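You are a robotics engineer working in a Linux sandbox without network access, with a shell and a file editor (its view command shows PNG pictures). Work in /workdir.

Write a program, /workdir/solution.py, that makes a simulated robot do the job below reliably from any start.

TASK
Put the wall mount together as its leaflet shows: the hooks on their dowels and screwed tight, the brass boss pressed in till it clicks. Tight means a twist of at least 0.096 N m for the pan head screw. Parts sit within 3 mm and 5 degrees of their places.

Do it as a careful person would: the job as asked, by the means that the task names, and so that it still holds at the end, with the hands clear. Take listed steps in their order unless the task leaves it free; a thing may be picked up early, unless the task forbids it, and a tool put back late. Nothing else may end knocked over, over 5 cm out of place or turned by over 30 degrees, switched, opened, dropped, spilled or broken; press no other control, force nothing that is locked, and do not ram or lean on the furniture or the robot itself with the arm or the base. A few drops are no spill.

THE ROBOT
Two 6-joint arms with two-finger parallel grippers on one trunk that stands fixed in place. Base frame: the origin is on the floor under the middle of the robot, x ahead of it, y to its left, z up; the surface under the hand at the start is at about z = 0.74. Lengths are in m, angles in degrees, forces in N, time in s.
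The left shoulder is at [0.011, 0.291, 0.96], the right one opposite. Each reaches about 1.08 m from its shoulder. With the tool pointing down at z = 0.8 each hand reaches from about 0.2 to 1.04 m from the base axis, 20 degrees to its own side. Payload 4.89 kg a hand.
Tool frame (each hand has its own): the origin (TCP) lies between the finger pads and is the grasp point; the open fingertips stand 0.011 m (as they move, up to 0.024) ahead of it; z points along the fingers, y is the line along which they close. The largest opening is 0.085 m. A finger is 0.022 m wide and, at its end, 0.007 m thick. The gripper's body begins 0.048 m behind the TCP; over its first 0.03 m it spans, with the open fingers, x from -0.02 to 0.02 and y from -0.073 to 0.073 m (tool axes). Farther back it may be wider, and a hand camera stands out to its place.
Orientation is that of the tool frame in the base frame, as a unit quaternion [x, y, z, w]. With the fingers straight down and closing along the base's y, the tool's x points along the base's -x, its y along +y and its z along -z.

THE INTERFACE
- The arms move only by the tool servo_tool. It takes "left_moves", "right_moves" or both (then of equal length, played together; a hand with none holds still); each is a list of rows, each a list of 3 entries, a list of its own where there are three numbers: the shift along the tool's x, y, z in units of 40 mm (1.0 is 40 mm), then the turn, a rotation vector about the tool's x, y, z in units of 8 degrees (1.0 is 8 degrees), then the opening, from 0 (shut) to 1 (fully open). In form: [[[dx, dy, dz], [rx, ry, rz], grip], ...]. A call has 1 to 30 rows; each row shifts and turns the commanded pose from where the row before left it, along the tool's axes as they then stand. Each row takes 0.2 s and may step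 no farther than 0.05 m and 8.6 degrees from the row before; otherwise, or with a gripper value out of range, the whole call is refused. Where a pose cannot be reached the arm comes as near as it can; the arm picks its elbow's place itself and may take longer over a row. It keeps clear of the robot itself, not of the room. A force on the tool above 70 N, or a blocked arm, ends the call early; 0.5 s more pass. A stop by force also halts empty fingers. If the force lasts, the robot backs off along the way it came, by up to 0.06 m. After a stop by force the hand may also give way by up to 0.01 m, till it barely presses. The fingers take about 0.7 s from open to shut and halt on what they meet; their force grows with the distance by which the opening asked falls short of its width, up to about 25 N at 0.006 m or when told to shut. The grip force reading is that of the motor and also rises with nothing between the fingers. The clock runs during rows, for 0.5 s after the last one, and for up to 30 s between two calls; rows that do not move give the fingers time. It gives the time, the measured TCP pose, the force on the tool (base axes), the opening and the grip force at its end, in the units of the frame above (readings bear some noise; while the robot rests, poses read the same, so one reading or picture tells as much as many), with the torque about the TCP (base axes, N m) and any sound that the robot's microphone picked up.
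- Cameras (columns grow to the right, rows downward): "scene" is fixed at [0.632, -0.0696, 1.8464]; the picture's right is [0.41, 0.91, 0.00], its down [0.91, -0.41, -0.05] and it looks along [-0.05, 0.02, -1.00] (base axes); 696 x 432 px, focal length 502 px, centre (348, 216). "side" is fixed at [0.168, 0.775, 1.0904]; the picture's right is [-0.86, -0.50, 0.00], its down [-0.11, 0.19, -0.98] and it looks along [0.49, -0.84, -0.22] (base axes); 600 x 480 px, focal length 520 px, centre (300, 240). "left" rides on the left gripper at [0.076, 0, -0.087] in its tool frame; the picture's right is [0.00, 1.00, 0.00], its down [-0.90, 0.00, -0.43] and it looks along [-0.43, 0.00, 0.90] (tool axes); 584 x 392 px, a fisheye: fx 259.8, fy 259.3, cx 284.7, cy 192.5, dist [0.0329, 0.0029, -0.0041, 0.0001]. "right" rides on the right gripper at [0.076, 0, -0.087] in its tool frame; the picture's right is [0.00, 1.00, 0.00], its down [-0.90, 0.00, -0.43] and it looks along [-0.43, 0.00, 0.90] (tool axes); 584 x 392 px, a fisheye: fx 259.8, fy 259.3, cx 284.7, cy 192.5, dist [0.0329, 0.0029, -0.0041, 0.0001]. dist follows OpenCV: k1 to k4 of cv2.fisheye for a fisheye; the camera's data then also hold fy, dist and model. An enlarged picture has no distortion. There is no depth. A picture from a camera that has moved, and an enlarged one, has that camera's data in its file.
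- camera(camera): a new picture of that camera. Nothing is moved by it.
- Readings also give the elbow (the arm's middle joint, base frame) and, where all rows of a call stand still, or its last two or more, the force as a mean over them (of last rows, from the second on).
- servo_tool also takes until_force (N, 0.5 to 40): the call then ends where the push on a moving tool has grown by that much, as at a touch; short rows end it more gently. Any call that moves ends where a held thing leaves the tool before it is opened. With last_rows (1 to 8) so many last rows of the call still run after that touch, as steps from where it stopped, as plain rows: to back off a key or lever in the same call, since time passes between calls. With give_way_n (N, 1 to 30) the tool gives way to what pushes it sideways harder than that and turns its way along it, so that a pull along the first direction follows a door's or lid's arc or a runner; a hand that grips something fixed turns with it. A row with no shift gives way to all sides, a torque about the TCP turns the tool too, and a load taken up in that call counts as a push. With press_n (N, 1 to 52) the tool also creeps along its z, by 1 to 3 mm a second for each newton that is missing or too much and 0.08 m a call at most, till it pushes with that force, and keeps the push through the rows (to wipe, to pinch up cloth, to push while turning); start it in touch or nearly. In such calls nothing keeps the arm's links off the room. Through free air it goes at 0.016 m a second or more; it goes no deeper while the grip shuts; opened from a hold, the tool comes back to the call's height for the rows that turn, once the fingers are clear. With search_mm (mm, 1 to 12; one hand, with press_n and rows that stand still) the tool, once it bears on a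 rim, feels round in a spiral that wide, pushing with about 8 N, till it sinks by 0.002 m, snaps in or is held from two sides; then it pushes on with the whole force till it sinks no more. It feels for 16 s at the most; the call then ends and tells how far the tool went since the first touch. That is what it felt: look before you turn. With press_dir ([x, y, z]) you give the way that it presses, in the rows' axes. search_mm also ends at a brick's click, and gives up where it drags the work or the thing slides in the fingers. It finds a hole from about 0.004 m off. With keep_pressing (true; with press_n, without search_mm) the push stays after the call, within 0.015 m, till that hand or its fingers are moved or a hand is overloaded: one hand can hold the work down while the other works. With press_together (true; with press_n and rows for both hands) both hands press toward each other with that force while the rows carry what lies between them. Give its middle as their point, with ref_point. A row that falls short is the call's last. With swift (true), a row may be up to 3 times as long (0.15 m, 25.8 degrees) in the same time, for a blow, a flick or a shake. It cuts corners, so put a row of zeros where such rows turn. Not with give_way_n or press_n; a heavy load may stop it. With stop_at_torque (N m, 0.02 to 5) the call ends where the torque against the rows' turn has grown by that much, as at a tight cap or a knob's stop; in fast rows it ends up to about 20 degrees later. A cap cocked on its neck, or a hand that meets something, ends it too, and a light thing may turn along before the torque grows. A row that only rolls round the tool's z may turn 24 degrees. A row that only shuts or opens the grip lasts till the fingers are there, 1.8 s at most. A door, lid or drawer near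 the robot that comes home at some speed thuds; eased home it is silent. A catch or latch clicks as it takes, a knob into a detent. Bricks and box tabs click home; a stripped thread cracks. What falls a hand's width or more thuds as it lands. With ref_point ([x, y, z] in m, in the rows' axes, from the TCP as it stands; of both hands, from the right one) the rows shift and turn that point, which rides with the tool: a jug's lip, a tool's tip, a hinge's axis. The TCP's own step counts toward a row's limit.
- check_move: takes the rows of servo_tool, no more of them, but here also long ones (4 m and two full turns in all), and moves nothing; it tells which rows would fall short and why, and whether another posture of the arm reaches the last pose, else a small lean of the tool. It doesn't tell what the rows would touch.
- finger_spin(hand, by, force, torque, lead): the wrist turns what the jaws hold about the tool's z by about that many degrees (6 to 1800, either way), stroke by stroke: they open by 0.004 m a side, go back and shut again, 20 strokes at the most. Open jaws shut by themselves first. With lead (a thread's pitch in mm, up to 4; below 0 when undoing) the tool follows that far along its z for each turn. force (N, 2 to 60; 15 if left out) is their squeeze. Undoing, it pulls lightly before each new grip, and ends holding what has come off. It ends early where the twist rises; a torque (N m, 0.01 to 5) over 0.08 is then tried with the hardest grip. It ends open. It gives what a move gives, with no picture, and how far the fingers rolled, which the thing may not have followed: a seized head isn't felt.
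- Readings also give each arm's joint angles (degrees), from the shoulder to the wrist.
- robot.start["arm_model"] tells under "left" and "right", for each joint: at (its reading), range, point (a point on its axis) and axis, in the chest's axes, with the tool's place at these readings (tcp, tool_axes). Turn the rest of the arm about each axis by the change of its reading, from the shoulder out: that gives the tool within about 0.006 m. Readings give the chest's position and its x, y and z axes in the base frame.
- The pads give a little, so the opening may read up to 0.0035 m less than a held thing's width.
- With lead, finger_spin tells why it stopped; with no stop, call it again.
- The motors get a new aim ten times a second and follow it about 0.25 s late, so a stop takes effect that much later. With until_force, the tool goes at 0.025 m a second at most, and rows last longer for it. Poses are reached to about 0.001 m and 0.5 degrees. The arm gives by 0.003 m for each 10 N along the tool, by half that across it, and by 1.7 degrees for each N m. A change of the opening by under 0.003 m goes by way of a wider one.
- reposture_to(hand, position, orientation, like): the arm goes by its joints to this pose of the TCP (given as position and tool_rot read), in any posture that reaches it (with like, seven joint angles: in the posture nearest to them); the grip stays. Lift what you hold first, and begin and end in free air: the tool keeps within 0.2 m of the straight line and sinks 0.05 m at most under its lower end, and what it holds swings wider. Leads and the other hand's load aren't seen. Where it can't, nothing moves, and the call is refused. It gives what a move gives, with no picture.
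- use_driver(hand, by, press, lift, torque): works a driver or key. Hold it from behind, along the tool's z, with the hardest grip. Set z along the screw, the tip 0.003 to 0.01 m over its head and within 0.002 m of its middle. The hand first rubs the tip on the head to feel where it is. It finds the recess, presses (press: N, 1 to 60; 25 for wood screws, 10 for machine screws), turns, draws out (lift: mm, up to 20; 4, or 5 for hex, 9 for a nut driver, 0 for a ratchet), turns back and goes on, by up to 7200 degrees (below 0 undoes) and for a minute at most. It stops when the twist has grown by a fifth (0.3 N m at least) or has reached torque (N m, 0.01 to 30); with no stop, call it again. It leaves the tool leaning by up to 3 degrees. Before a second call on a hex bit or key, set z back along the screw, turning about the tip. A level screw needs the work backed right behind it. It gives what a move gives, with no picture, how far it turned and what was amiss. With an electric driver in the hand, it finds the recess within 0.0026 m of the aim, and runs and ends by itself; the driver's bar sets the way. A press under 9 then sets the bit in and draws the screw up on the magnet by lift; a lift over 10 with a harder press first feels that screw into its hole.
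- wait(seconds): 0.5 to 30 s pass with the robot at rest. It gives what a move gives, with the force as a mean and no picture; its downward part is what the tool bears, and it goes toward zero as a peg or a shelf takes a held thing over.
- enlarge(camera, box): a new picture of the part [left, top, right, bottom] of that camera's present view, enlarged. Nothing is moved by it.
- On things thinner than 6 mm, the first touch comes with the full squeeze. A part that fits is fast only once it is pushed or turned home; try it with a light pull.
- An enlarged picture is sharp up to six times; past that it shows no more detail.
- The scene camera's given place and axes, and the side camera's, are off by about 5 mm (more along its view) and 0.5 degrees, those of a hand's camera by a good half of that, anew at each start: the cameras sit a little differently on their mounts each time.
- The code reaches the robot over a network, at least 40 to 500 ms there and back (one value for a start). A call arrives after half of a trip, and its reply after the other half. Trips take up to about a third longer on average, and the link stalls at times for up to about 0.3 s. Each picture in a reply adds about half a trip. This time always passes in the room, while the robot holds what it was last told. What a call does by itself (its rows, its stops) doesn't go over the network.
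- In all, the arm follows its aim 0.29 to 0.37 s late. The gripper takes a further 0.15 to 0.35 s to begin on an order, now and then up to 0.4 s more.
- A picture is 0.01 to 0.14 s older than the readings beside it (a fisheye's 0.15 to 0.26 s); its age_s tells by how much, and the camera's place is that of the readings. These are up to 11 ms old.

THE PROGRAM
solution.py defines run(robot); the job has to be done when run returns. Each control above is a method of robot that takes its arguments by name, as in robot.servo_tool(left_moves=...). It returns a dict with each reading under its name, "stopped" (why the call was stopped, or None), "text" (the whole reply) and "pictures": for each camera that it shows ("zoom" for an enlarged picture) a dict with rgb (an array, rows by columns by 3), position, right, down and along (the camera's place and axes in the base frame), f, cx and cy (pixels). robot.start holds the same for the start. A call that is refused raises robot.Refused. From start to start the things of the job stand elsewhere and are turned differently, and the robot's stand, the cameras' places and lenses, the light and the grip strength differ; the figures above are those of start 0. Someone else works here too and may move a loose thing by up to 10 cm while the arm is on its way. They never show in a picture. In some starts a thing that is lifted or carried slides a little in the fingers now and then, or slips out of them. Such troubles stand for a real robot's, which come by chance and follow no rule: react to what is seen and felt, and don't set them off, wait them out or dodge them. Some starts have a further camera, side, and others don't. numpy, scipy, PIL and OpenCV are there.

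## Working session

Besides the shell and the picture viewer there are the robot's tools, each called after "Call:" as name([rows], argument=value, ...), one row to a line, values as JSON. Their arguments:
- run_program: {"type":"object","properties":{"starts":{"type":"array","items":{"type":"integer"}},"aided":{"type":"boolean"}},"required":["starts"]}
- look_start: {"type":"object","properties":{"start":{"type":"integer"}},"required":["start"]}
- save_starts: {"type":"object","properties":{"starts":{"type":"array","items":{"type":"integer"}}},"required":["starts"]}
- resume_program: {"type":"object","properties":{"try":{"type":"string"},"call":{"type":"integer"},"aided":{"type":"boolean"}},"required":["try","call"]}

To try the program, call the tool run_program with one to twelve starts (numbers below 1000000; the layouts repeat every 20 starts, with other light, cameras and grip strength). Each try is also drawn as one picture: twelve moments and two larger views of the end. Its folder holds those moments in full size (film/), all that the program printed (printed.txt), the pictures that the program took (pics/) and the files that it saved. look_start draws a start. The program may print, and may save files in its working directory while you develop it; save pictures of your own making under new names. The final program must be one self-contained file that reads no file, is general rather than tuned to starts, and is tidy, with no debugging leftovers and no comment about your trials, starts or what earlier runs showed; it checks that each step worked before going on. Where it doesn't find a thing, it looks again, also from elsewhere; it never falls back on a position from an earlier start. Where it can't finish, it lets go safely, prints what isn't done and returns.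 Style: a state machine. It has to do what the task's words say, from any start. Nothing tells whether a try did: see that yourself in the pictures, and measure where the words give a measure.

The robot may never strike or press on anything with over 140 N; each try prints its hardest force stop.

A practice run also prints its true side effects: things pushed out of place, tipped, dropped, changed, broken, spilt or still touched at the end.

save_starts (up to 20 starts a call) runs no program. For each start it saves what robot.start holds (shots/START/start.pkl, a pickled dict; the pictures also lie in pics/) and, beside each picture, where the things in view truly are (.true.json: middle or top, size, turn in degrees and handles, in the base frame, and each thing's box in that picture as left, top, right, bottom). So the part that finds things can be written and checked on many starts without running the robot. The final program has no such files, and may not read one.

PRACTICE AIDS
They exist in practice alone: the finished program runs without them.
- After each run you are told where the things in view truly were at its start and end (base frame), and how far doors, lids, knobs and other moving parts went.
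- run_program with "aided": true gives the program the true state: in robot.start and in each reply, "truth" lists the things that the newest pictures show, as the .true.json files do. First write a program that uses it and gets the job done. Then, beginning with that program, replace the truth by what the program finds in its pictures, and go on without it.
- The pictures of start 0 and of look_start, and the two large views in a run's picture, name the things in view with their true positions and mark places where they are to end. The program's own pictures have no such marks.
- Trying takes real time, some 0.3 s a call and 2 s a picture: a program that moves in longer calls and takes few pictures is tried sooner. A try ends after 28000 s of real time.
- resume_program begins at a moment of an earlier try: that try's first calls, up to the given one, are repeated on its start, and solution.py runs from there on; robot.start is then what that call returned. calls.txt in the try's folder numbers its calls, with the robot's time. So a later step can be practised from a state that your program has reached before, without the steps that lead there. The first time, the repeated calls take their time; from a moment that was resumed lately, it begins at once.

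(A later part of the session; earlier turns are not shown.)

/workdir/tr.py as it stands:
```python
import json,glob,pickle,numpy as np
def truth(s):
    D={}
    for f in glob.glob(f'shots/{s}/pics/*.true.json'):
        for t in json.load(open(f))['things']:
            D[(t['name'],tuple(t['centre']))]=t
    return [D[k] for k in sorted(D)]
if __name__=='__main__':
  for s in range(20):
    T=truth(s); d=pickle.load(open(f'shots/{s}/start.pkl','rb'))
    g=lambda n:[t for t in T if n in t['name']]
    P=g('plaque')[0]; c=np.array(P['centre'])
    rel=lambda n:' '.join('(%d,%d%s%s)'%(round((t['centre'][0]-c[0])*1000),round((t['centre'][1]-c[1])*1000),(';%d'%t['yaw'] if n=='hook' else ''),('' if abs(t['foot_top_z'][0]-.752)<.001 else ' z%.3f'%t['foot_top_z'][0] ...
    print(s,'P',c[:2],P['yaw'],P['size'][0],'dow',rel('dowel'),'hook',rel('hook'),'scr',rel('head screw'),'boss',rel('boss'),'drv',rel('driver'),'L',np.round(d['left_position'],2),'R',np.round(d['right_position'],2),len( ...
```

View /workdir/v/a.png

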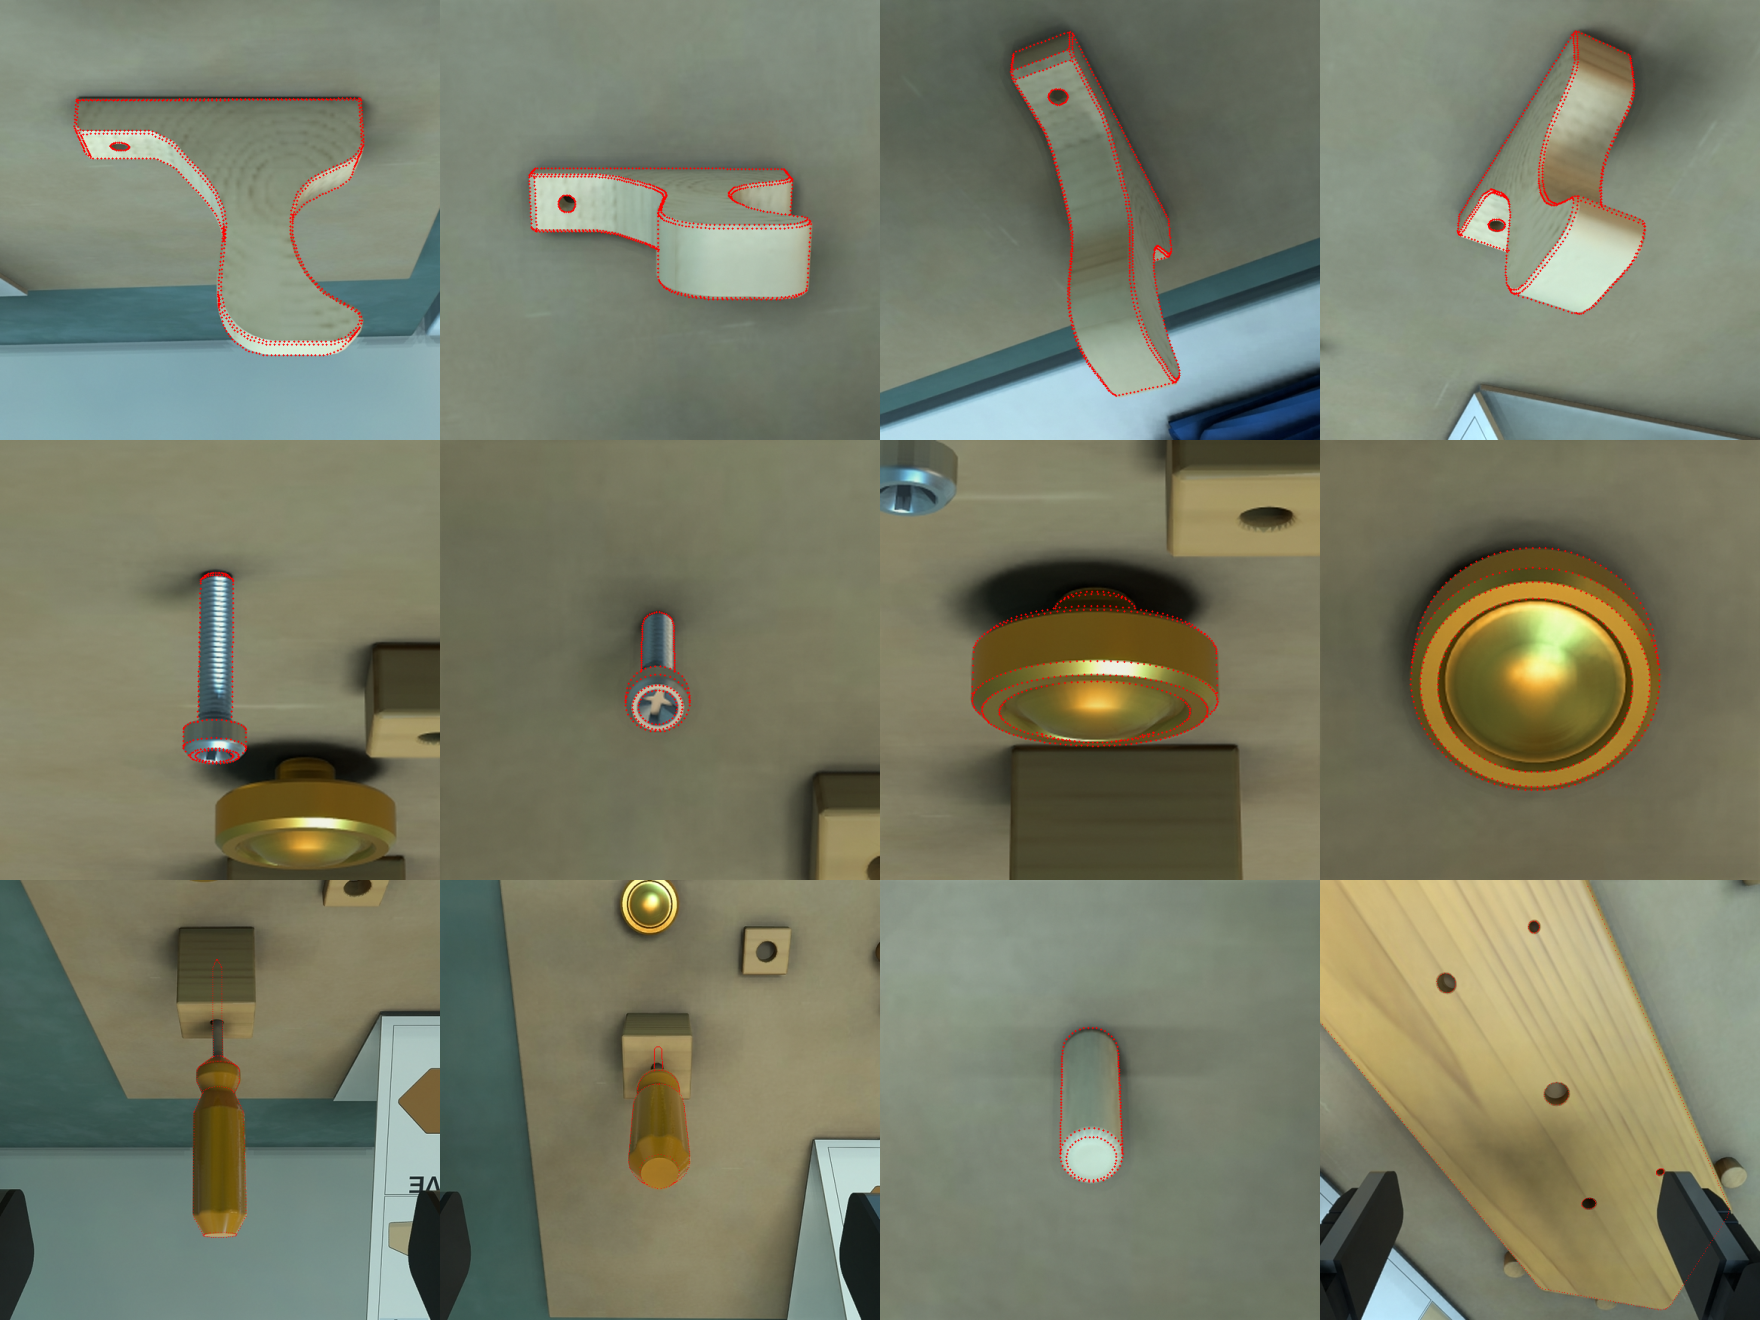

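```bash
cd /workdir; ls; ls src runs; cat src/p1.py
```

```text
base.py
cal1.py
cal2.py
dev.py
e1.py
e2.py
e3.py
e4.py
e5.py
e6.py
e7.py
e8.py
h2.py
holes.py
m2.py
m3.py
meas.py
mont.py
pics
runs
shots
solution.py
src
start0
t1.py
tr.py
v
runs:
002_start0
003_start0
004_start0
005_start0
006_start0
007_start0
008_start0
009_start0
009_start11
009_start3
009_start4
009_start5
009_start7

src:
p1.py
p2.py
"""Put the wall mount together: two dowels, two hooks, two screws, the boss.

The parts are found by fitting their known shapes to the edges in the hand
cameras' pictures. A state machine takes them through the leaflet's steps and
checks each step by feel and by sight. Lengths are in metres, angles in degrees.
"""
import itertools
import math
from dataclasses import dataclass, field

import cv2
import numpy as np
from scipy.optimize import least_squares
from scipy.spatial.transform import Rotation

MM = 0.001
X, Y, Z = np.eye(3)


# ---------------------------------------------------------------- poses

def unit(v):
    return v / np.maximum(np.linalg.norm(v, axis=-1, keepdims=True), 1e-12)


def shift(*offset):
    pose = np.eye(4)
    pose[:3, 3] = offset if len(offset) == 3 else offset[0]
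    return pose


def turn(axis, degrees):
    pose = np.eye(4)
    pose[:3, :3] = cv2.Rodrigues(np.asarray(axis, float) * math.radians(degrees))[0]
    return pose


def inverse(pose):
    back = np.eye(4)
    back[:3, :3] = pose[:3, :3].T
    back[:3, 3] = -pose[:3, :3].T @ pose[:3, 3]
    return back


def carry(pose, points):
    return np.asarray(points) @ pose[:3, :3].T + pose[:3, 3]


def place_of(pose):
    return pose[:3, 3].copy()


def placed(pose, point):
    """The same orientation at another place."""
    moved = pose.copy()
    moved[:3, 3] = point
    return moved


def turn_vector(pose):
    return np.degrees(Rotation.from_matrix(pose[:3, :3]).as_rotvec())


def swing(a, b):
    """The smallest turn that takes direction a to direction b."""
    axis = np.cross(a, b)
    return turn(unit(axis), math.degrees(math.atan2(np.linalg.norm(axis), a @ b)))


def tilt_of(pose):
    return math.degrees(math.acos(np.clip(pose[2, 2], -1, 1)))


def heading_of(pose):
    return math.degrees(math.atan2(pose[1, 0], pose[0, 0]))


def wrapped(degrees):
    return (degrees + 180) % 360 - 180


def apart(a, b):
    """Level distance between two points."""
    return math.hypot(a[0] - b[0], a[1] - b[1])


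def box_span(start, way, low, high):
    """How far along each ray it enters and leaves a box."""
    way = np.where(np.abs(way) < 1e-9, 1e-9, way)
    a, b = (low - start) / way, (high - start) / way
    return np.minimum(a, b).max(-1), np.maximum(a, b).min(-1)


# ---------------------------------------------------------------- shapes

class Shape:
    """A solid made of stacked closed rings, with the edges a camera can see of it."""

    def __init__(self, rings, axis, inside, circles=(), step=1.2 * MM, crease=0.5):
        self.inside = inside
        corners = rings.reshape(-1, 3)
        self.low, self.high = corners.min(0), corners.max(0)
        self.middle = (self.low + self.high) / 2
        self.radius = np.linalg.norm(corners - self.middle, axis=1).max()
        following = np.roll(rings, -1, axis=1)
        sides = unit(np.cross(following[:-1] - rings[1:], following[1:] - rings[:-1]))
        cap = np.broadcast_to(axis, (1,) + rings.shape[1:])
        faces = np.concatenate([-cap, sides, cap])
        pairs = [(rings, following, faces[:-1], faces[1:]),
                 (rings[:-1], rings[1:], np.roll(sides, 1, axis=1), sides)]
        a, b, n1, n2 = (np.concatenate([p[k].reshape(-1, 3) for p in pairs]) for k in range(4))
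        bend = np.degrees(np.arccos(np.clip((n1 * n2).sum(1), -1, 1)))
        sharp = np.where(bend > 32, crease * np.minimum(bend, 90) / 90, 0.0)
        for centre, radius, weight in circles:
            rim = centre + radius * ring_of(32)
            up = np.tile(Z, (32, 1))
            a, b = np.vstack([a, rim]), np.vstack([b, np.roll(rim, -1, axis=0)])
            n1, n2 = np.vstack([n1, up]), np.vstack([n2, up])
            sharp = np.append(sharp, np.full(32, weight))
        length = np.linalg.norm(b - a, axis=1)
        count = np.ceil(length / step).astype(int)
        edge = np.repeat(np.arange(len(a)), count)
        part = (np.arange(len(edge)) - (np.cumsum(count) - count)[edge] + 0.5) / count[edge]
        self.points = a[edge] + (b - a)[edge] * part[:, None]
        self.tangents, self.length = unit(b - a)[edge], (length / np.maximum(count, 1))[edge]
        self.n1, self.n2, self.sharp = n1[edge], n2[edge], sharp[edge]
        cells = np.unique(np.round(self.points / (3.5 * step)), axis=0, return_index=True)[1]
        self.cloud = self.points[cells]

    def edges(self, eye):
        """Outline and creases that face the eye: points, tangents, weights."""
        sight = unit(eye - self.points)
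        f1, f2 = (self.n1 * sight).sum(1), (self.n2 * sight).sum(1)
        weight = np.where(f1 * f2 < 0, 1.0, np.where(f1 > 0, self.sharp, 0.0))
        weight = weight * self.length * np.sqrt(np.maximum(1 - (self.tangents * sight).sum(1) ** 2, 0))
        keep = weight > 0
        return self.points[keep], self.tangents[keep], weight[keep]

    def hides(self, points, eye):
        """Which points this solid hides from the eye."""
        way = unit(eye - points)
        near, far = box_span(points, way, self.low, self.high)
        near = np.maximum(near, 0.7 * MM)
        hit = np.flatnonzero(far > near)
        along = near[hit, None] + (far - near)[hit, None] * np.linspace(0, 1, 28)
        hidden = np.zeros(len(points), bool)
        hidden[hit] = self.inside(points[hit, None] + way[hit, None] * along[..., None]).any(1)
        return hidden


def ring_of(count):
    angle = np.linspace(0, 2 * np.pi, count, endpoint=False)
    return np.stack([np.cos(angle), np.sin(angle), 0 * angle], 1)


def lathe(profile, circles=(), **options):
    """A round solid from (radius, height) pairs in mm; circles are (height, radius, weight)."""
    radius, height = np.array(profile, float).T * MM
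    rings = radius[:, None, None] * ring_of(40) + height[:, None, None] * Z

    def inside(p):
        limit = np.interp(p[..., 2], height, radius, left=0, right=0)
        return (np.hypot(p[..., 0], p[..., 1]) < limit - 0.3 * MM) & (p[..., 2] < height[-1] - 0.1 * MM)

    return Shape(rings, Z, inside, [(h * MM * Z, r * MM, w) for h, r, w in circles], **options)


def prism(outline, layers, axes, circles=(), **options):
    """An outline (mm, anticlockwise in the first two axes) drawn through (level, inset) layers."""
    outline = np.array(outline, float)
    along = unit(np.roll(outline, -1, axis=0) - outline)
    inward = np.stack([-along[:, 1], along[:, 0]], 1)
    before = np.roll(inward, 1, axis=0)
    mitre = (inward + before) / (1 + (inward * before).sum(1))[:, None]
    axes = np.array(axes)
    rings = np.array([np.c_[outline + inset * mitre, np.full(len(outline), level)] for level, inset in layers])
    corner = outline.min(0) - 2
    size = np.ceil((outline.max(0) + 2 - corner) * 4).astype(int)
    mask = cv2.fillPoly(np.zeros(size[::-1], np.uint8), [np.round((outline - corner) * 4).astype(np.int32)], 1)
    depth = cv2.distanceTransform(mask, cv2.DIST_L2, 5) / 4
    levels, insets = np.array(layers, float).T

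    def inside(p):
        q = p @ axes.T / MM
        cell = np.clip(((q[..., :2] - corner) * 4 + 0.5).astype(int), 0, size - 1)
        within = (q[..., 2] > levels[0] + 0.1) & (q[..., 2] < levels[-1] - 0.1)
        return within & (depth[cell[..., 1], cell[..., 0]] > np.interp(q[..., 2], levels, insets) + 0.5)

    return Shape(rings @ axes * MM, axes[2], inside, circles, **options)


def block(side, height, bore):
    half = side / 2
    square = [(-half, -half), (half, -half), (half, half), (-half, half)]
    return prism(square, [(0, 0), (height, 0)], (X, Y, Z), [(height * MM * Z, bore * MM, 4.0)], crease=0.3)


# Each part's origin is the middle of the end that goes into its hole; z is up.
DOWEL = lathe([(3.2, 0), (4, 0.8), (4, 29.2), (3.2, 30)], step=0.8 * MM, crease=1.2)
SCREW = lathe([(1.9, 0), (2.45, 0.6), (2.45, 23.9), (4.5, 23.95), (4.5, 26.7), (3.5, 27.9)],
              [(27.9, 2.7, 0.5)], step=0.8 * MM, crease=0.8)
BOSS = lathe([(5.3, 0), (6, 0.7), (6, 7), (17, 7.05), (18, 8), (18, 15.5), (16.5, 17), (13, 17.05),
              (9, 18.8), (4.5, 19.9), (0.5, 20.3)], [(17.1, 14, 0.5)], crease=1.0)
DRIVER = lathe([(0.4, 0), (2.75, 6), (2.75, 70), (5, 70.1), (12, 77), (12, 84), (8.7, 91), (13.8, 103),
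                (13.8, 160), (8.5, 170)], step=1.6 * MM)

# The hook's origin is its dowel hole; its x runs from the foot to the nose.
HOOK_BORE = np.array([-45, 0, 11]) * MM
HOOK = prism([(26, 0), (26, 14.5), (24.5, 18), (21, 20.8), (15.5, 23.3), (10.5, 26), (7, 30), (5.2, 35.5),
              (4.8, 41), (6, 47), (8.5, 52.5), (12.5, 57.3), (17.5, 60.5), (21.7, 62.8), (22.5, 65),
              (21.5, 67.5), (18.5, 70.3), (14.5, 71.7), (-2.5, 71.7), (-7.5, 70.3), (-11.5, 67.5),
              (-14.2, 63.5), (-15.5, 58), (-15.2, 52), (-14.5, 45), (-14, 39), (-14.5, 34.5), (-16.5, 29.5),
              (-20, 24.5), (-24.5, 19.5), (-29, 14.3), (-35, 11), (-55, 11), (-57, 9), (-57, 0)],
             [(-9.5, 0.7), (-8.8, 0), (8.8, 0), (9.5, 0.7)], (X, Z, -Y), [(HOOK_BORE, 2.75 * MM, 3.0)], crease=0.8)

# The plaque's origin is the middle of its top face; its x runs from the screw holes to the dowel holes.
PLAQUE_THICKNESS = 18.7 * MM
BOSS_HOLE = np.array([-12.2, 0, 0]) * MM
DOWEL_HOLES = [np.array([4.8, y, 0]) * MM for y in (72, -72)]
PILOT_HOLES = [hole + HOOK_BORE[0] * X for hole in DOWEL_HOLES]
PLAQUE_HOLES = ([(BOSS_HOLE, 6.27 * MM)] + [(hole, 4.17 * MM) for hole in DOWEL_HOLES]
                + [(hole, 2.3 * MM) for hole in PILOT_HOLES])
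PLAQUE = prism([(67, -121), (67, 121), (65, 125), (5, 185), (0, 187), (-5, 185), (-65, 125), (-67, 121),
                (-67, -121), (-65, -125), (-5, -185), (0, -187), (5, -185), (65, -125)],
               [(-18.7, 0), (-4, 0), (-2.5, 0.3), (-1.2, 1.2), (-0.3, 2.5), (0, 4)], (X, Y, Z),
               [(hole, radius, 6.0) for hole, radius in PLAQUE_HOLES], step=2 * MM)

# The project board and what is fixed to it, in the plaque's frame.
BOARD = -PLAQUE_THICKNESS
TABLE = BOARD - 12 * MM
BOARD_SPAN = np.array([(-185, -430), (335, 430)]) * MM
PEG = lathe([(7.5, 0), (7.5, 12)])
STAND = block(42, 50, 3.7)
STAND_SPOT = np.array([65 * MM, -330 * MM, BOARD])
FIXTURES = ([(PEG, np.array([sx * x * MM, sy * y * MM, BOARD]))
             for x, y in ((77, 104), (36, 166)) for sx in (1, -1) for sy in (1, -1)]
            + [(block(25, 10, 4.6), np.array([-85 * MM, y * MM, BOARD])) for y in (260, 320)]
            + [(block(22, 12, 3.1), np.array([-85 * MM, y * MM, BOARD])) for y in (-255, -315)]
            + [(block(29, 8, 6.7), np.array([0, -260 * MM, BOARD])), (STAND, STAND_SPOT)])
LEAFLET = np.array([(140 * MM + 193 * MM * s, y * MM, BOARD + 265 * MM * s)
                    for s in np.linspace(0, 1, 28) for y in np.linspace(-210, 210, 36)])


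# ---------------------------------------------------------------- the hand

FULL_OPENING = 0.085
DOWN = turn(Y, 180)


def fingertip(opening):
    """How far the fingertips stand ahead of the grasp point."""
    return 24.2 * MM - 57 * MM + math.sqrt((57 * MM) ** 2 - (opening / 2 - 5.2 * MM) ** 2)


def hand_boxes(opening):
    """The hand as boxes (low and high corner) in the tool frame; the two pads come first."""
    tip, half = fingertip(opening) / MM, opening / 2 / MM
    boxes = []
    for x, inner, outer, back, front in ((11, half, half + 6.5, tip - 38, tip),
                                         (11, half, half + 13, tip - 42, tip - 6),
                                         (19, half, min(half + 45, 75), tip - 62, tip - 40)):
        boxes += [((-x, inner, back), (x, outer, front)), ((-x, -outer, back), (x, -inner, front))]
    wide = 63 + 0.28 * half
    boxes += [((-20, -wide, -100), (20, wide, min(tip - 62, -44))),
              ((-38, -27, -290), (38, 27, -96)), ((-27, -38, -290), (27, 38, -96)),
              ((38, -16, -128), (102, 16, -80)), ((-52, -15, -124), (-28, 15, -80))]
    return np.array(boxes) * MM
```

```bash
cd /workdir; cat src/p2.py; cat dev.py; cat t1.py; cat base.py
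```

```text
# ---------------------------------------------------------------- vision

BINS = 8


def camera_pose(picture):
    axes = np.stack([picture["right"], picture["down"], picture["along"]], 1)
    pose = shift(picture["position"])
    pose[:3, :3] = Rotation.from_matrix(axes).as_matrix()
    return pose


def sample(image, uv):
    """The image's values at picture coordinates of shape (rows, columns, 2)."""
    return cv2.remap(image, (uv - 0.5).astype(np.float32), None, cv2.INTER_LINEAR, borderMode=cv2.BORDER_REPLICATE)


class View:
    """An undistorted picture with its camera's pose and its edge field."""

    def __init__(self, picture, mount=np.eye(4), tool=None, opening=None):
        self.reported = camera_pose(picture)
        self.remount(mount)
        self.f, self.centre = picture["f"], np.array([picture["cx"], picture["cy"]])
        self.size = np.array(picture["rgb"].shape[1::-1])
        self.tool, self.opening = tool, opening
        self.logs = np.log(cv2.GaussianBlur(picture["rgb"].astype(np.float32), (0, 0), 0.9) + 12)
        red, green, blue = np.moveaxis(self.logs, -1, 0)
        self.tensor = np.zeros(self.logs.shape, np.float32)
        for channel in ((red + green + blue) / 3, (red - blue) / 2, (2 * green - red - blue) / 4):
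            gx, gy = (cv2.Sobel(channel, cv2.CV_32F, k, 1 - k, scale=1 / 8) for k in (1, 0))
            floor = max(4 * float(np.median(np.hypot(gx[::3, ::3], gy[::3, ::3]))), 0.012)
            self.tensor += np.dstack([gx * gx, gx * gy, gy * gy]) / floor ** 2
        self.ridges = None

    def remount(self, mount):
        self.pose = self.reported @ mount
        self.eye = place_of(self.pose)

    def project(self, points):
        local = (points - self.eye) @ self.pose[:3, :3]
        return self.centre + self.f * local[..., :2] / np.maximum(local[..., 2:], 1e-3)

    def pixel(self, point):
        """The size of a pixel at that point."""
        return max(float((point - self.eye) @ self.pose[:3, 2]), 0.02) / self.f

    def shows(self, points, rim=2, margin=0.8 * MM):
        """Which points lie in the picture and not behind the camera's own hand."""
        uv = self.project(points)
        seen = ((uv > rim) & (uv < self.size - rim)).all(-1)
        if self.tool is not None:
            back = inverse(self.tool)
            local, boxes = carry(back, points)[:, None], hand_boxes(self.opening)[:7]
            near, far = box_span(local, carry(back, self.eye) - local, boxes[:, 0] - margin, boxes[:, 1] + margin)
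            seen &= ~((far > np.maximum(near, 0)) & (near < 1)).any(1)
        return seen

    def normals(self, points, tangents):
        """Unit normals, in the picture, of edges in space."""
        along = unit(self.project(points + MM * tangents) - self.project(points))
        return np.stack([along[:, 1], -along[:, 0]], 1)

    def colour(self, points):
        """Median brightness and redness (both logarithmic) at the points."""
        red, green, blue = sample(self.logs, self.project(points)[None])[0].T
        return np.array([np.median(red + green + blue) / 3, np.median(red - blue)])

    def orientation_maps(self, slack):
        """For each edge direction, how well an edge lies within slack pixels, less the local clutter."""
        if self.ridges is None:
            xx, xy, yy = np.moveaxis(self.tensor, -1, 0)
            angle, power = np.arctan2(2 * xy, xx - yy) / 2, np.hypot(xx - yy, 2 * xy)
            grid = np.dstack(np.meshgrid(np.arange(self.size[0]), np.arange(self.size[1]))) + 0.5
            across = np.dstack([np.cos(angle), np.sin(angle)])
            crest = (power >= sample(power, grid + across)) & (power >= sample(power, grid - across))
            strength = crest * power / (power + 1)
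            self.ridges = [strength * np.maximum(np.cos(2 * (angle - k * np.pi / BINS)), 0) ** 2 for k in range(BINS)]
        reach = max(int(round(slack)), 1)
        disc = cv2.getStructuringElement(cv2.MORPH_ELLIPSE, (2 * reach + 1, 2 * reach + 1))
        maps = [cv2.blur(cv2.dilate(ridge.astype(np.float32), disc), (reach | 1, reach | 1)) for ridge in self.ridges]
        maps = np.array([m - 0.6 * cv2.blur(m, (12 * reach + 1, 12 * reach + 1)) for m in maps])
        maps[:, [0, -1]] = maps[:, :, [0, -1]] = 0
        return maps


def scan(view, shape, rests, spots, step, count):
    """The best separate poses of a shape that rests in one of these ways on one of these spots."""
    spots = spots[view.shows(spots, rim=-20)]
    if not len(spots):
        return []
    maps = view.orientation_maps(0.8 * step / view.pixel(spots.mean(0)))
    middle = carry(rests[0], shape.middle)[2] * Z
    blob = int(2 * shape.radius / view.pixel(spots.mean(0))) | 1
    busy = cv2.blur(np.maximum(maps.max(0), 0), (blob, blob))
    cells = np.clip(view.project(spots + middle).astype(int), 0, view.size - 1)
    spots = spots[busy[cells[:, 1], cells[:, 0]] > 0.13]
    lens = np.array([[view.f, 0, view.centre[0]], [0, view.f, view.centre[1]], [0, 0, 1]]) @ view.pose[:3, :3].T
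    best, best_rest = np.full(len(spots), -1.0), np.zeros(len(spots), int)
    tile = np.floor(spots[:, :2] / 0.11) @ [1, 1000]
    for key in np.unique(tile):
        group = np.flatnonzero(tile == key)
        centre = spots[group].mean(0)
        offsets = ((spots[group] - centre) @ lens.T).astype(np.float32)
        for index, rest in enumerate(rests):
            pose = shift(centre) @ rest
            eye = carry(inverse(pose), view.eye)
            points, tangents, weight = shape.edges(eye)
            picks = np.searchsorted(np.cumsum(weight), (np.arange(64) + 0.5) / 64 * weight.sum())
            picks = picks[~shape.hides(points[picks], eye)]
            points = carry(pose, points[picks])
            normal = view.normals(points, tangents[picks] @ pose[:3, :3].T)
            bins = np.round(np.arctan2(normal[:, 1], normal[:, 0]) * BINS / np.pi).astype(np.int32) % BINS
            base = ((points - view.eye) @ lens.T).astype(np.float32)
            scale = 1 / (offsets[:, 2:] + base[:, 2])
            u = np.clip(((offsets[:, :1] + base[:, 0]) * scale).astype(np.int32), 0, view.size[0] - 1)
            v = np.clip(((offsets[:, 1:2] + base[:, 1]) * scale).astype(np.int32), 0, view.size[1] - 1)
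            score = maps.ravel().take((bins * view.size[1] + v) * view.size[0] + u).mean(1)
            better = score > best[group]
            best[group[better]], best_rest[group[better]] = score[better], index
    found = []
    while len(found) < count and len(best) and best.max() > 0.15:
        k = best.argmax()
        found.append(shift(spots[k]) @ rests[best_rest[k]])
        best[np.linalg.norm(spots - spots[k], axis=1) < max(3 * step, 0.3 * shape.radius)] = -1
    return found


def match_edges(view, points, tangents, slack):
    """For each edge point: the way across the edge, how far the picture's edge lies, and how clear it is."""
    across = unit(np.cross(tangents, view.eye - points))
    offsets = np.linspace(-2.4, 2.4, 33) * slack
    uv = view.project(points[:, None] + across[:, None] * offsets[:, None])
    nx, ny = view.normals(points, tangents).T[..., None]
    xx, xy, yy = np.moveaxis(sample(view.tensor, uv), -1, 0)
    power = xx * nx * nx + 2 * xy * nx * ny + yy * ny * ny
    clear = np.maximum(power - 2 * (xx + yy - power), 0) / (xx + yy + 1)
    crest = np.zeros(power.shape, bool)
    crest[:, 1:-1] = (power[:, 1:-1] >= power[:, :-2]) & (power[:, 1:-1] > power[:, 2:])
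    rating = crest * clear * np.exp(-0.5 * (offsets / slack) ** 2)
    row, pick = np.arange(len(points)), np.clip(rating.argmax(1), 1, len(offsets) - 2)
    before, top, after = (power[row, pick + k] for k in (-1, 0, 1))
    between = np.clip(0.5 * (before - after) / np.minimum(before - 2 * top + after, -1e-9), -0.5, 0.5)
    return across, offsets[pick] + between * (offsets[1] - offsets[0]), rating[row, pick]


@dataclass
class Fit:
    pose: np.ndarray
    score: float
    seen: float


def fit(view, shape, pose, freedom, slack, frame=None, floor=None, others=(), start=None):
    """Pull a shape onto the picture's edges.

    freedom gives the likely error of the pose (mm along, degrees about the axes of frame; 0 holds it).
    Edges under the height floor or behind the other (shape, pose) pairs are left out.
    """
    frame = shift(place_of(pose)) if frame is None else frame
    spread = np.array(freedom, float) * np.repeat([MM, math.pi / 180], 3)
    pixel = view.pixel(carry(pose, shape.middle))
    finest = max(1.3 * pixel, 0.25 * MM)
    slacks = np.geomspace(max(slack, finest), finest, 2 + int(2 * math.log2(max(slack / finest, 1))))
    state = np.zeros(6)
    if start is not None:
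        change = inverse(frame) @ start @ inverse(pose) @ frame
        state = np.r_[place_of(change), np.radians(turn_vector(change))]
    for width in [*slacks, finest, finest]:
        moved = frame @ shift(state[:3]) @ turn(state[3:], 180 / math.pi)
        current = moved @ inverse(frame) @ pose
        eye = carry(inverse(current), view.eye)
        points, tangents, weight = shape.edges(eye)
        keep = ~shape.hides(points, eye)
        points, tangents, weight = carry(current, points[keep]), tangents[keep] @ current[:3, :3].T, weight[keep]
        if floor is not None:
            weight = weight * (points[:, 2] > floor)
        keep = view.shows(points) & (weight > 0)
        for other, other_pose in others:
            back = inverse(other_pose)
            keep &= ~other.hides(carry(back, points), carry(back, view.eye))
        if keep.sum() < 8:
            return Fit(current, 0.0, 0.0)
        seen = weight[keep].sum() / weight.sum()
        points, weight = points[keep], weight[keep]
        across, gap, rating = match_edges(view, points, tangents[keep], width)
        lever = np.cross(points - place_of(moved), across)
        slope = np.hstack([across @ frame[:3, :3], lever @ frame[:3, :3]]) * spread
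        trust = weight * rating / (4 * MM) / (0.5 * width) ** 2
        drift = np.divide(state, spread, out=np.zeros(6), where=spread > 0)
        step = np.linalg.solve(slope.T * trust @ slope + np.eye(6), slope.T @ (trust * gap) - drift)
        state = state + step * spread
    return Fit(current, float(weight @ rating / weight.sum()), float(seen))


def find_hole(view, centre, radius, reach):
    """The middle of a dark round hole in a level face, within reach of centre; None if there is none."""
    rim = ring_of(40)
    grid = np.arange(-reach, reach + 1e-6, max(0.4 * MM, reach / 20))
    tries = centre + np.array([(x, y, 0) for x in grid for y in grid])
    band = max(0.7 * MM, 1.5 * view.pixel(centre))
    outer, inner = (sample(view.logs[..., 0], view.project(tries[:, None] + rim * (radius + k * band))) for k in (1, -1))
    contrast = np.minimum(outer - inner, 0.35).mean(1)
    centre = tries[contrast.argmax()]
    if contrast.max() < 0.2 or not view.shows(centre + rim * (radius + band)).all():
        return None
    offsets = np.linspace(-1.3 * band, 1.3 * band, 41)
    design = np.c_[rim[:, :2], np.ones(len(rim))]
    for _ in range(2):
        rays = view.project(centre + rim[:, None] * (radius + offsets)[:, None])
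        rise = cv2.GaussianBlur(np.gradient(np.exp(sample(view.logs[..., 0], rays)), axis=1), (9, 1), 0)
        peak = np.maximum(rise - 0.5 * rise.max(1, keepdims=True), 0) + 1e-9
        gap, trust = peak @ offsets / peak.sum(1), np.ones(len(rim))
        for _ in range(4):
            answer = np.linalg.lstsq(design * trust[:, None], gap * trust, rcond=None)[0]
            trust = 1 / np.sqrt(1 + ((design @ answer - gap) / (0.12 * band)) ** 2)
        centre = centre + [answer[0], answer[1], 0]
    return centre if abs(answer[2]) < 0.45 * band and trust.mean() > 0.65 else None
import pickle,glob,time,sys
exec(''.join(open(f).read() for f in sorted(glob.glob('/workdir/src/p[0-9].py'))))
from PIL import Image
from tr import truth
np.set_printoptions(precision=2,suppress=True,linewidth=200)
def load(f): return pickle.load(open(f,'rb'))
def mountof(x): x=np.array(x); return shift(x[:3]*MM)@turn(x[3:],1)
CAL0={'left':mountof([ 0.37,-1.42,-0.49,-0.07,0.08,-0.06]),'right':mountof([ 0.16,-0.18,-2.02,0.03,0.19,-0.33])}
def rgb_of(view): return np.clip(np.exp(view.logs)-12,0,255).astype(np.uint8)
def draw(im,view,shape,pose,col=(255,0,0),sc=1):
    eye=carry(inverse(pose),view.eye); p,t,w=shape.edges(eye); p=carry(pose,p[~shape.hides(p,eye)])
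    p=p[view.shows(p)]
    for u,v in (view.project(p)*sc).astype(int): cv2.circle(im,(u,v),1 if sc*view.f>1000 else 0,col,-1)
    return im
def sheet(ims,out='v/a.png',cols=4,size=400):
    ims=[cv2.resize(i,(size,size*i.shape[0]//i.shape[1]),interpolation=cv2.INTER_AREA) for i in ims]
    h=max(i.shape[0] for i in ims); W=np.zeros((h*((len(ims)+cols-1)//cols),size*cols,3),np.uint8)
    for k,i in enumerate(ims): W[h*(k//cols):h*(k//cols)+i.shape[0],size*(k%cols):size*(k%cols+1)]=i
    Image.fromarray(W).save(out)
from dev import *
ims=[]
hk=shift(.832,.3,.752)@turn(Z,83)@shift(.0155,0,0)
L=[('006_start0/h%d'%k,'left',HOOK,hk) for k in (0,2,3,4)]+[('006_start0/s%d'%k,'right',SCREW,shift(.591,-.401,.752)) for k in (0,1)]+[('006_start0/b%d'%k,'right',BOSS,shift(.684,-.385,.752)) for k in (0,1)]+[('006_start0/d%d'%k,'right',DRIVER,shift(.778,-.379,.752)) for k in (0,1)]+[('002_start0/z2','left',DOWEL,shift(.775,.162,.752)),('006_start0/c_left1','left',PLAQUE,shift(.713,-.05,.7705))]
for n,h,S,P in L:
    t=time.time(); v=View(load(f'runs/{n}.pkl'),CAL0[h]); t1=time.time()
    f=fit(v,S,P,[3,3,0,*([2,2] if S is DRIVER else [0,0]),3 if S in(HOOK,PLAQUE) else 0],2*MM,floor=.802 if S is DRIVER else None)
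    print(n,(place_of(f.pose)-place_of(P))*1e3,turn_vector(f.pose@inverse(P)),round(f.score,2),round(f.seen,2),round(t1-t,3),round(time.time()-t1,3))
    ims.append(draw(load(f'runs/{n}.pkl')['rgb'].copy(),v,S,f.pose))
sheet(ims,size=440)
import numpy as np, cv2, pickle
from scipy.spatial.transform import Rotation as Rot
from PIL import Image
DOWN=Rot.from_quat([0,1,0,0])
def yawed(a): return Rot.from_euler('z',a,degrees=True)*DOWN
def project(c,P):
    d=np.atleast_2d(P)-c['position']
    x,y,z=d@c['right'],d@c['down'],d@c['along']
    if c.get('model')=='fisheye':
        r=np.hypot(x,y)+1e-12; t=np.arctan2(r,z); k=c['dist']
        td=t*(1+k[0]*t**2+k[1]*t**4+k[2]*t**6+k[3]*t**8)
        return np.stack([c['cx']+c['f']*td*x/r,c['cy']+c['fy']*td*y/r],-1)
    return np.stack([c['cx']+c['f']*x/z,c['cy']+c.get('fy',c['f'])*y/z],-1)
class R:
    def __init__(s,robot):
        s.r=robot; s.last=dict(robot.start); s.grip={'left':1.,'right':1.}; s.n=0
    def upd(s,o):
        s.last.update(o); return o
    def pose(s,h): return np.array(s.last[h+'_position']),Rot.from_quat(s.last[h+'_tool_rot'])
    def go(s,h,p,q=None,grip=None,step=.04,**kw):
        p0,q0=s.pose(h); q=q0 if q is None else q; p=np.array(p,float)
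        if grip is not None: s.grip[h]=grip
        rv=(q0.inv()*q).as_rotvec()
        n=max(1,int(np.ceil(max(np.linalg.norm(p-p0)/step,np.degrees(np.linalg.norm(rv))/8))))
        rows=[]
        for i in range(n):
            qi=q0*Rot.from_rotvec(rv*i/n)
            rows.append([list(qi.inv().apply((p-p0)/n)/.04),list(np.degrees(rv)/n/8),s.grip[h]])
        for i in range(0,n,30):
            o=s.upd(s.r.servo_tool(**{h+'_moves':rows[i:i+30]},**kw))
            if o['stopped']: break
        return o
    def zoom(s,cam,box,name):
        o=s.r.enlarge(camera=cam,box=[float(b) for b in box]); c=o['pictures']['zoom']
        Image.fromarray(c['rgb']).save(name+'.png'); pickle.dump(c,open(name+'.pkl','wb')); return o
    def pic(s,cam,name):
        o=s.r.camera(camera=cam); c=o['pictures'][cam]
        Image.fromarray(c['rgb']).save(name+'.png'); pickle.dump(c,open(name+'.pkl','wb')); return o
    def rows(s,h,rows,**kw):
        return s.upd(s.r.servo_tool(**{h+'_moves':rows},**kw))
    def still(s,h,n=1,grip=None,**kw):
        if grip is not None: s.grip[h]=grip
        return s.rows(h,[[[0,0,0],[0,0,0],s.grip[h]]]*n,**kw)
    def fine(s,h,p,q=None,tol=.0004):
        for i in range(6):
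            s.go(h,p,q); s.still(h)
            if np.linalg.norm((s.pose(h)[0]-p)[:2])<tol: break
    def show(s,h,t):
        L=s.last; extra=[l for l in L["text"].split("\n") if not l.startswith(("stopped",'left_','right_','chest','time_s','left joints','right joints'))]
        print(t,L['time_s'],L[h+'_position'],L[h+'_tool_rot'],'F',L[h+'_wrist_force'],'T',L[h+'_ft_torque'],'w',L[h+'_grip_width'],L[h+'_finger_force'],(L["stopped"] or "")[:110],extra)
    def look(s,cam,P,size,name):
        if cam in('left','right'):
            p,q=s.pose(cam); c=dict(f=259.8,fy=259.3,cx=284.7,cy=192.5,model='fisheye',dist=[0.0329,0.0029,-0.0041,0.0001],position=p+q.apply([.076,0,-.087]),right=q.apply([0,1,0]),down=q.apply([-.903,0,-.43]),along=q.apply([-.43,0,.903]))
        else: c=s.r.start['pictures'][cam]
        u,v=project(c,np.array(P))[0]; w=c['f']*size/2/np.linalg.norm(P-c['position'])
        return s.zoom(cam,[u-w,v-w,u+w,v+w],name)
def tru(o,n): return [(t['centre'],t['yaw'],t['tilt']) for t in o.get('truth',[]) if n in t['name']]
def fix(c,x):
    x=np.array(x);Rc=Rot.from_matrix(np.stack([c['right'],c['down'],c['along']],1))
    M=(Rc*Rot.from_rotvec(np.radians(x[3:6]))).as_matrix()
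    return dict(c,position=c['position']+Rc.apply(x[:3]/1e3),right=M[:,0],down=M[:,1],along=M[:,2])
CAL={'left':[ 0.37,-1.42,-0.49,-0.07,0.08,-0.06],'right':[ 0.16,-0.18,-2.02,0.03,0.19,-0.33]}
def seehole(r,h,P,rad,name):
    c=fix(r.look(h,P,.04,name)['pictures']['zoom'],CAL[h]); uv,rr=hole(c,np.array(P),rad); Q=onplane(c,uv,P[2])[0]; print('hole',Q*1e3,rr); return Q
```

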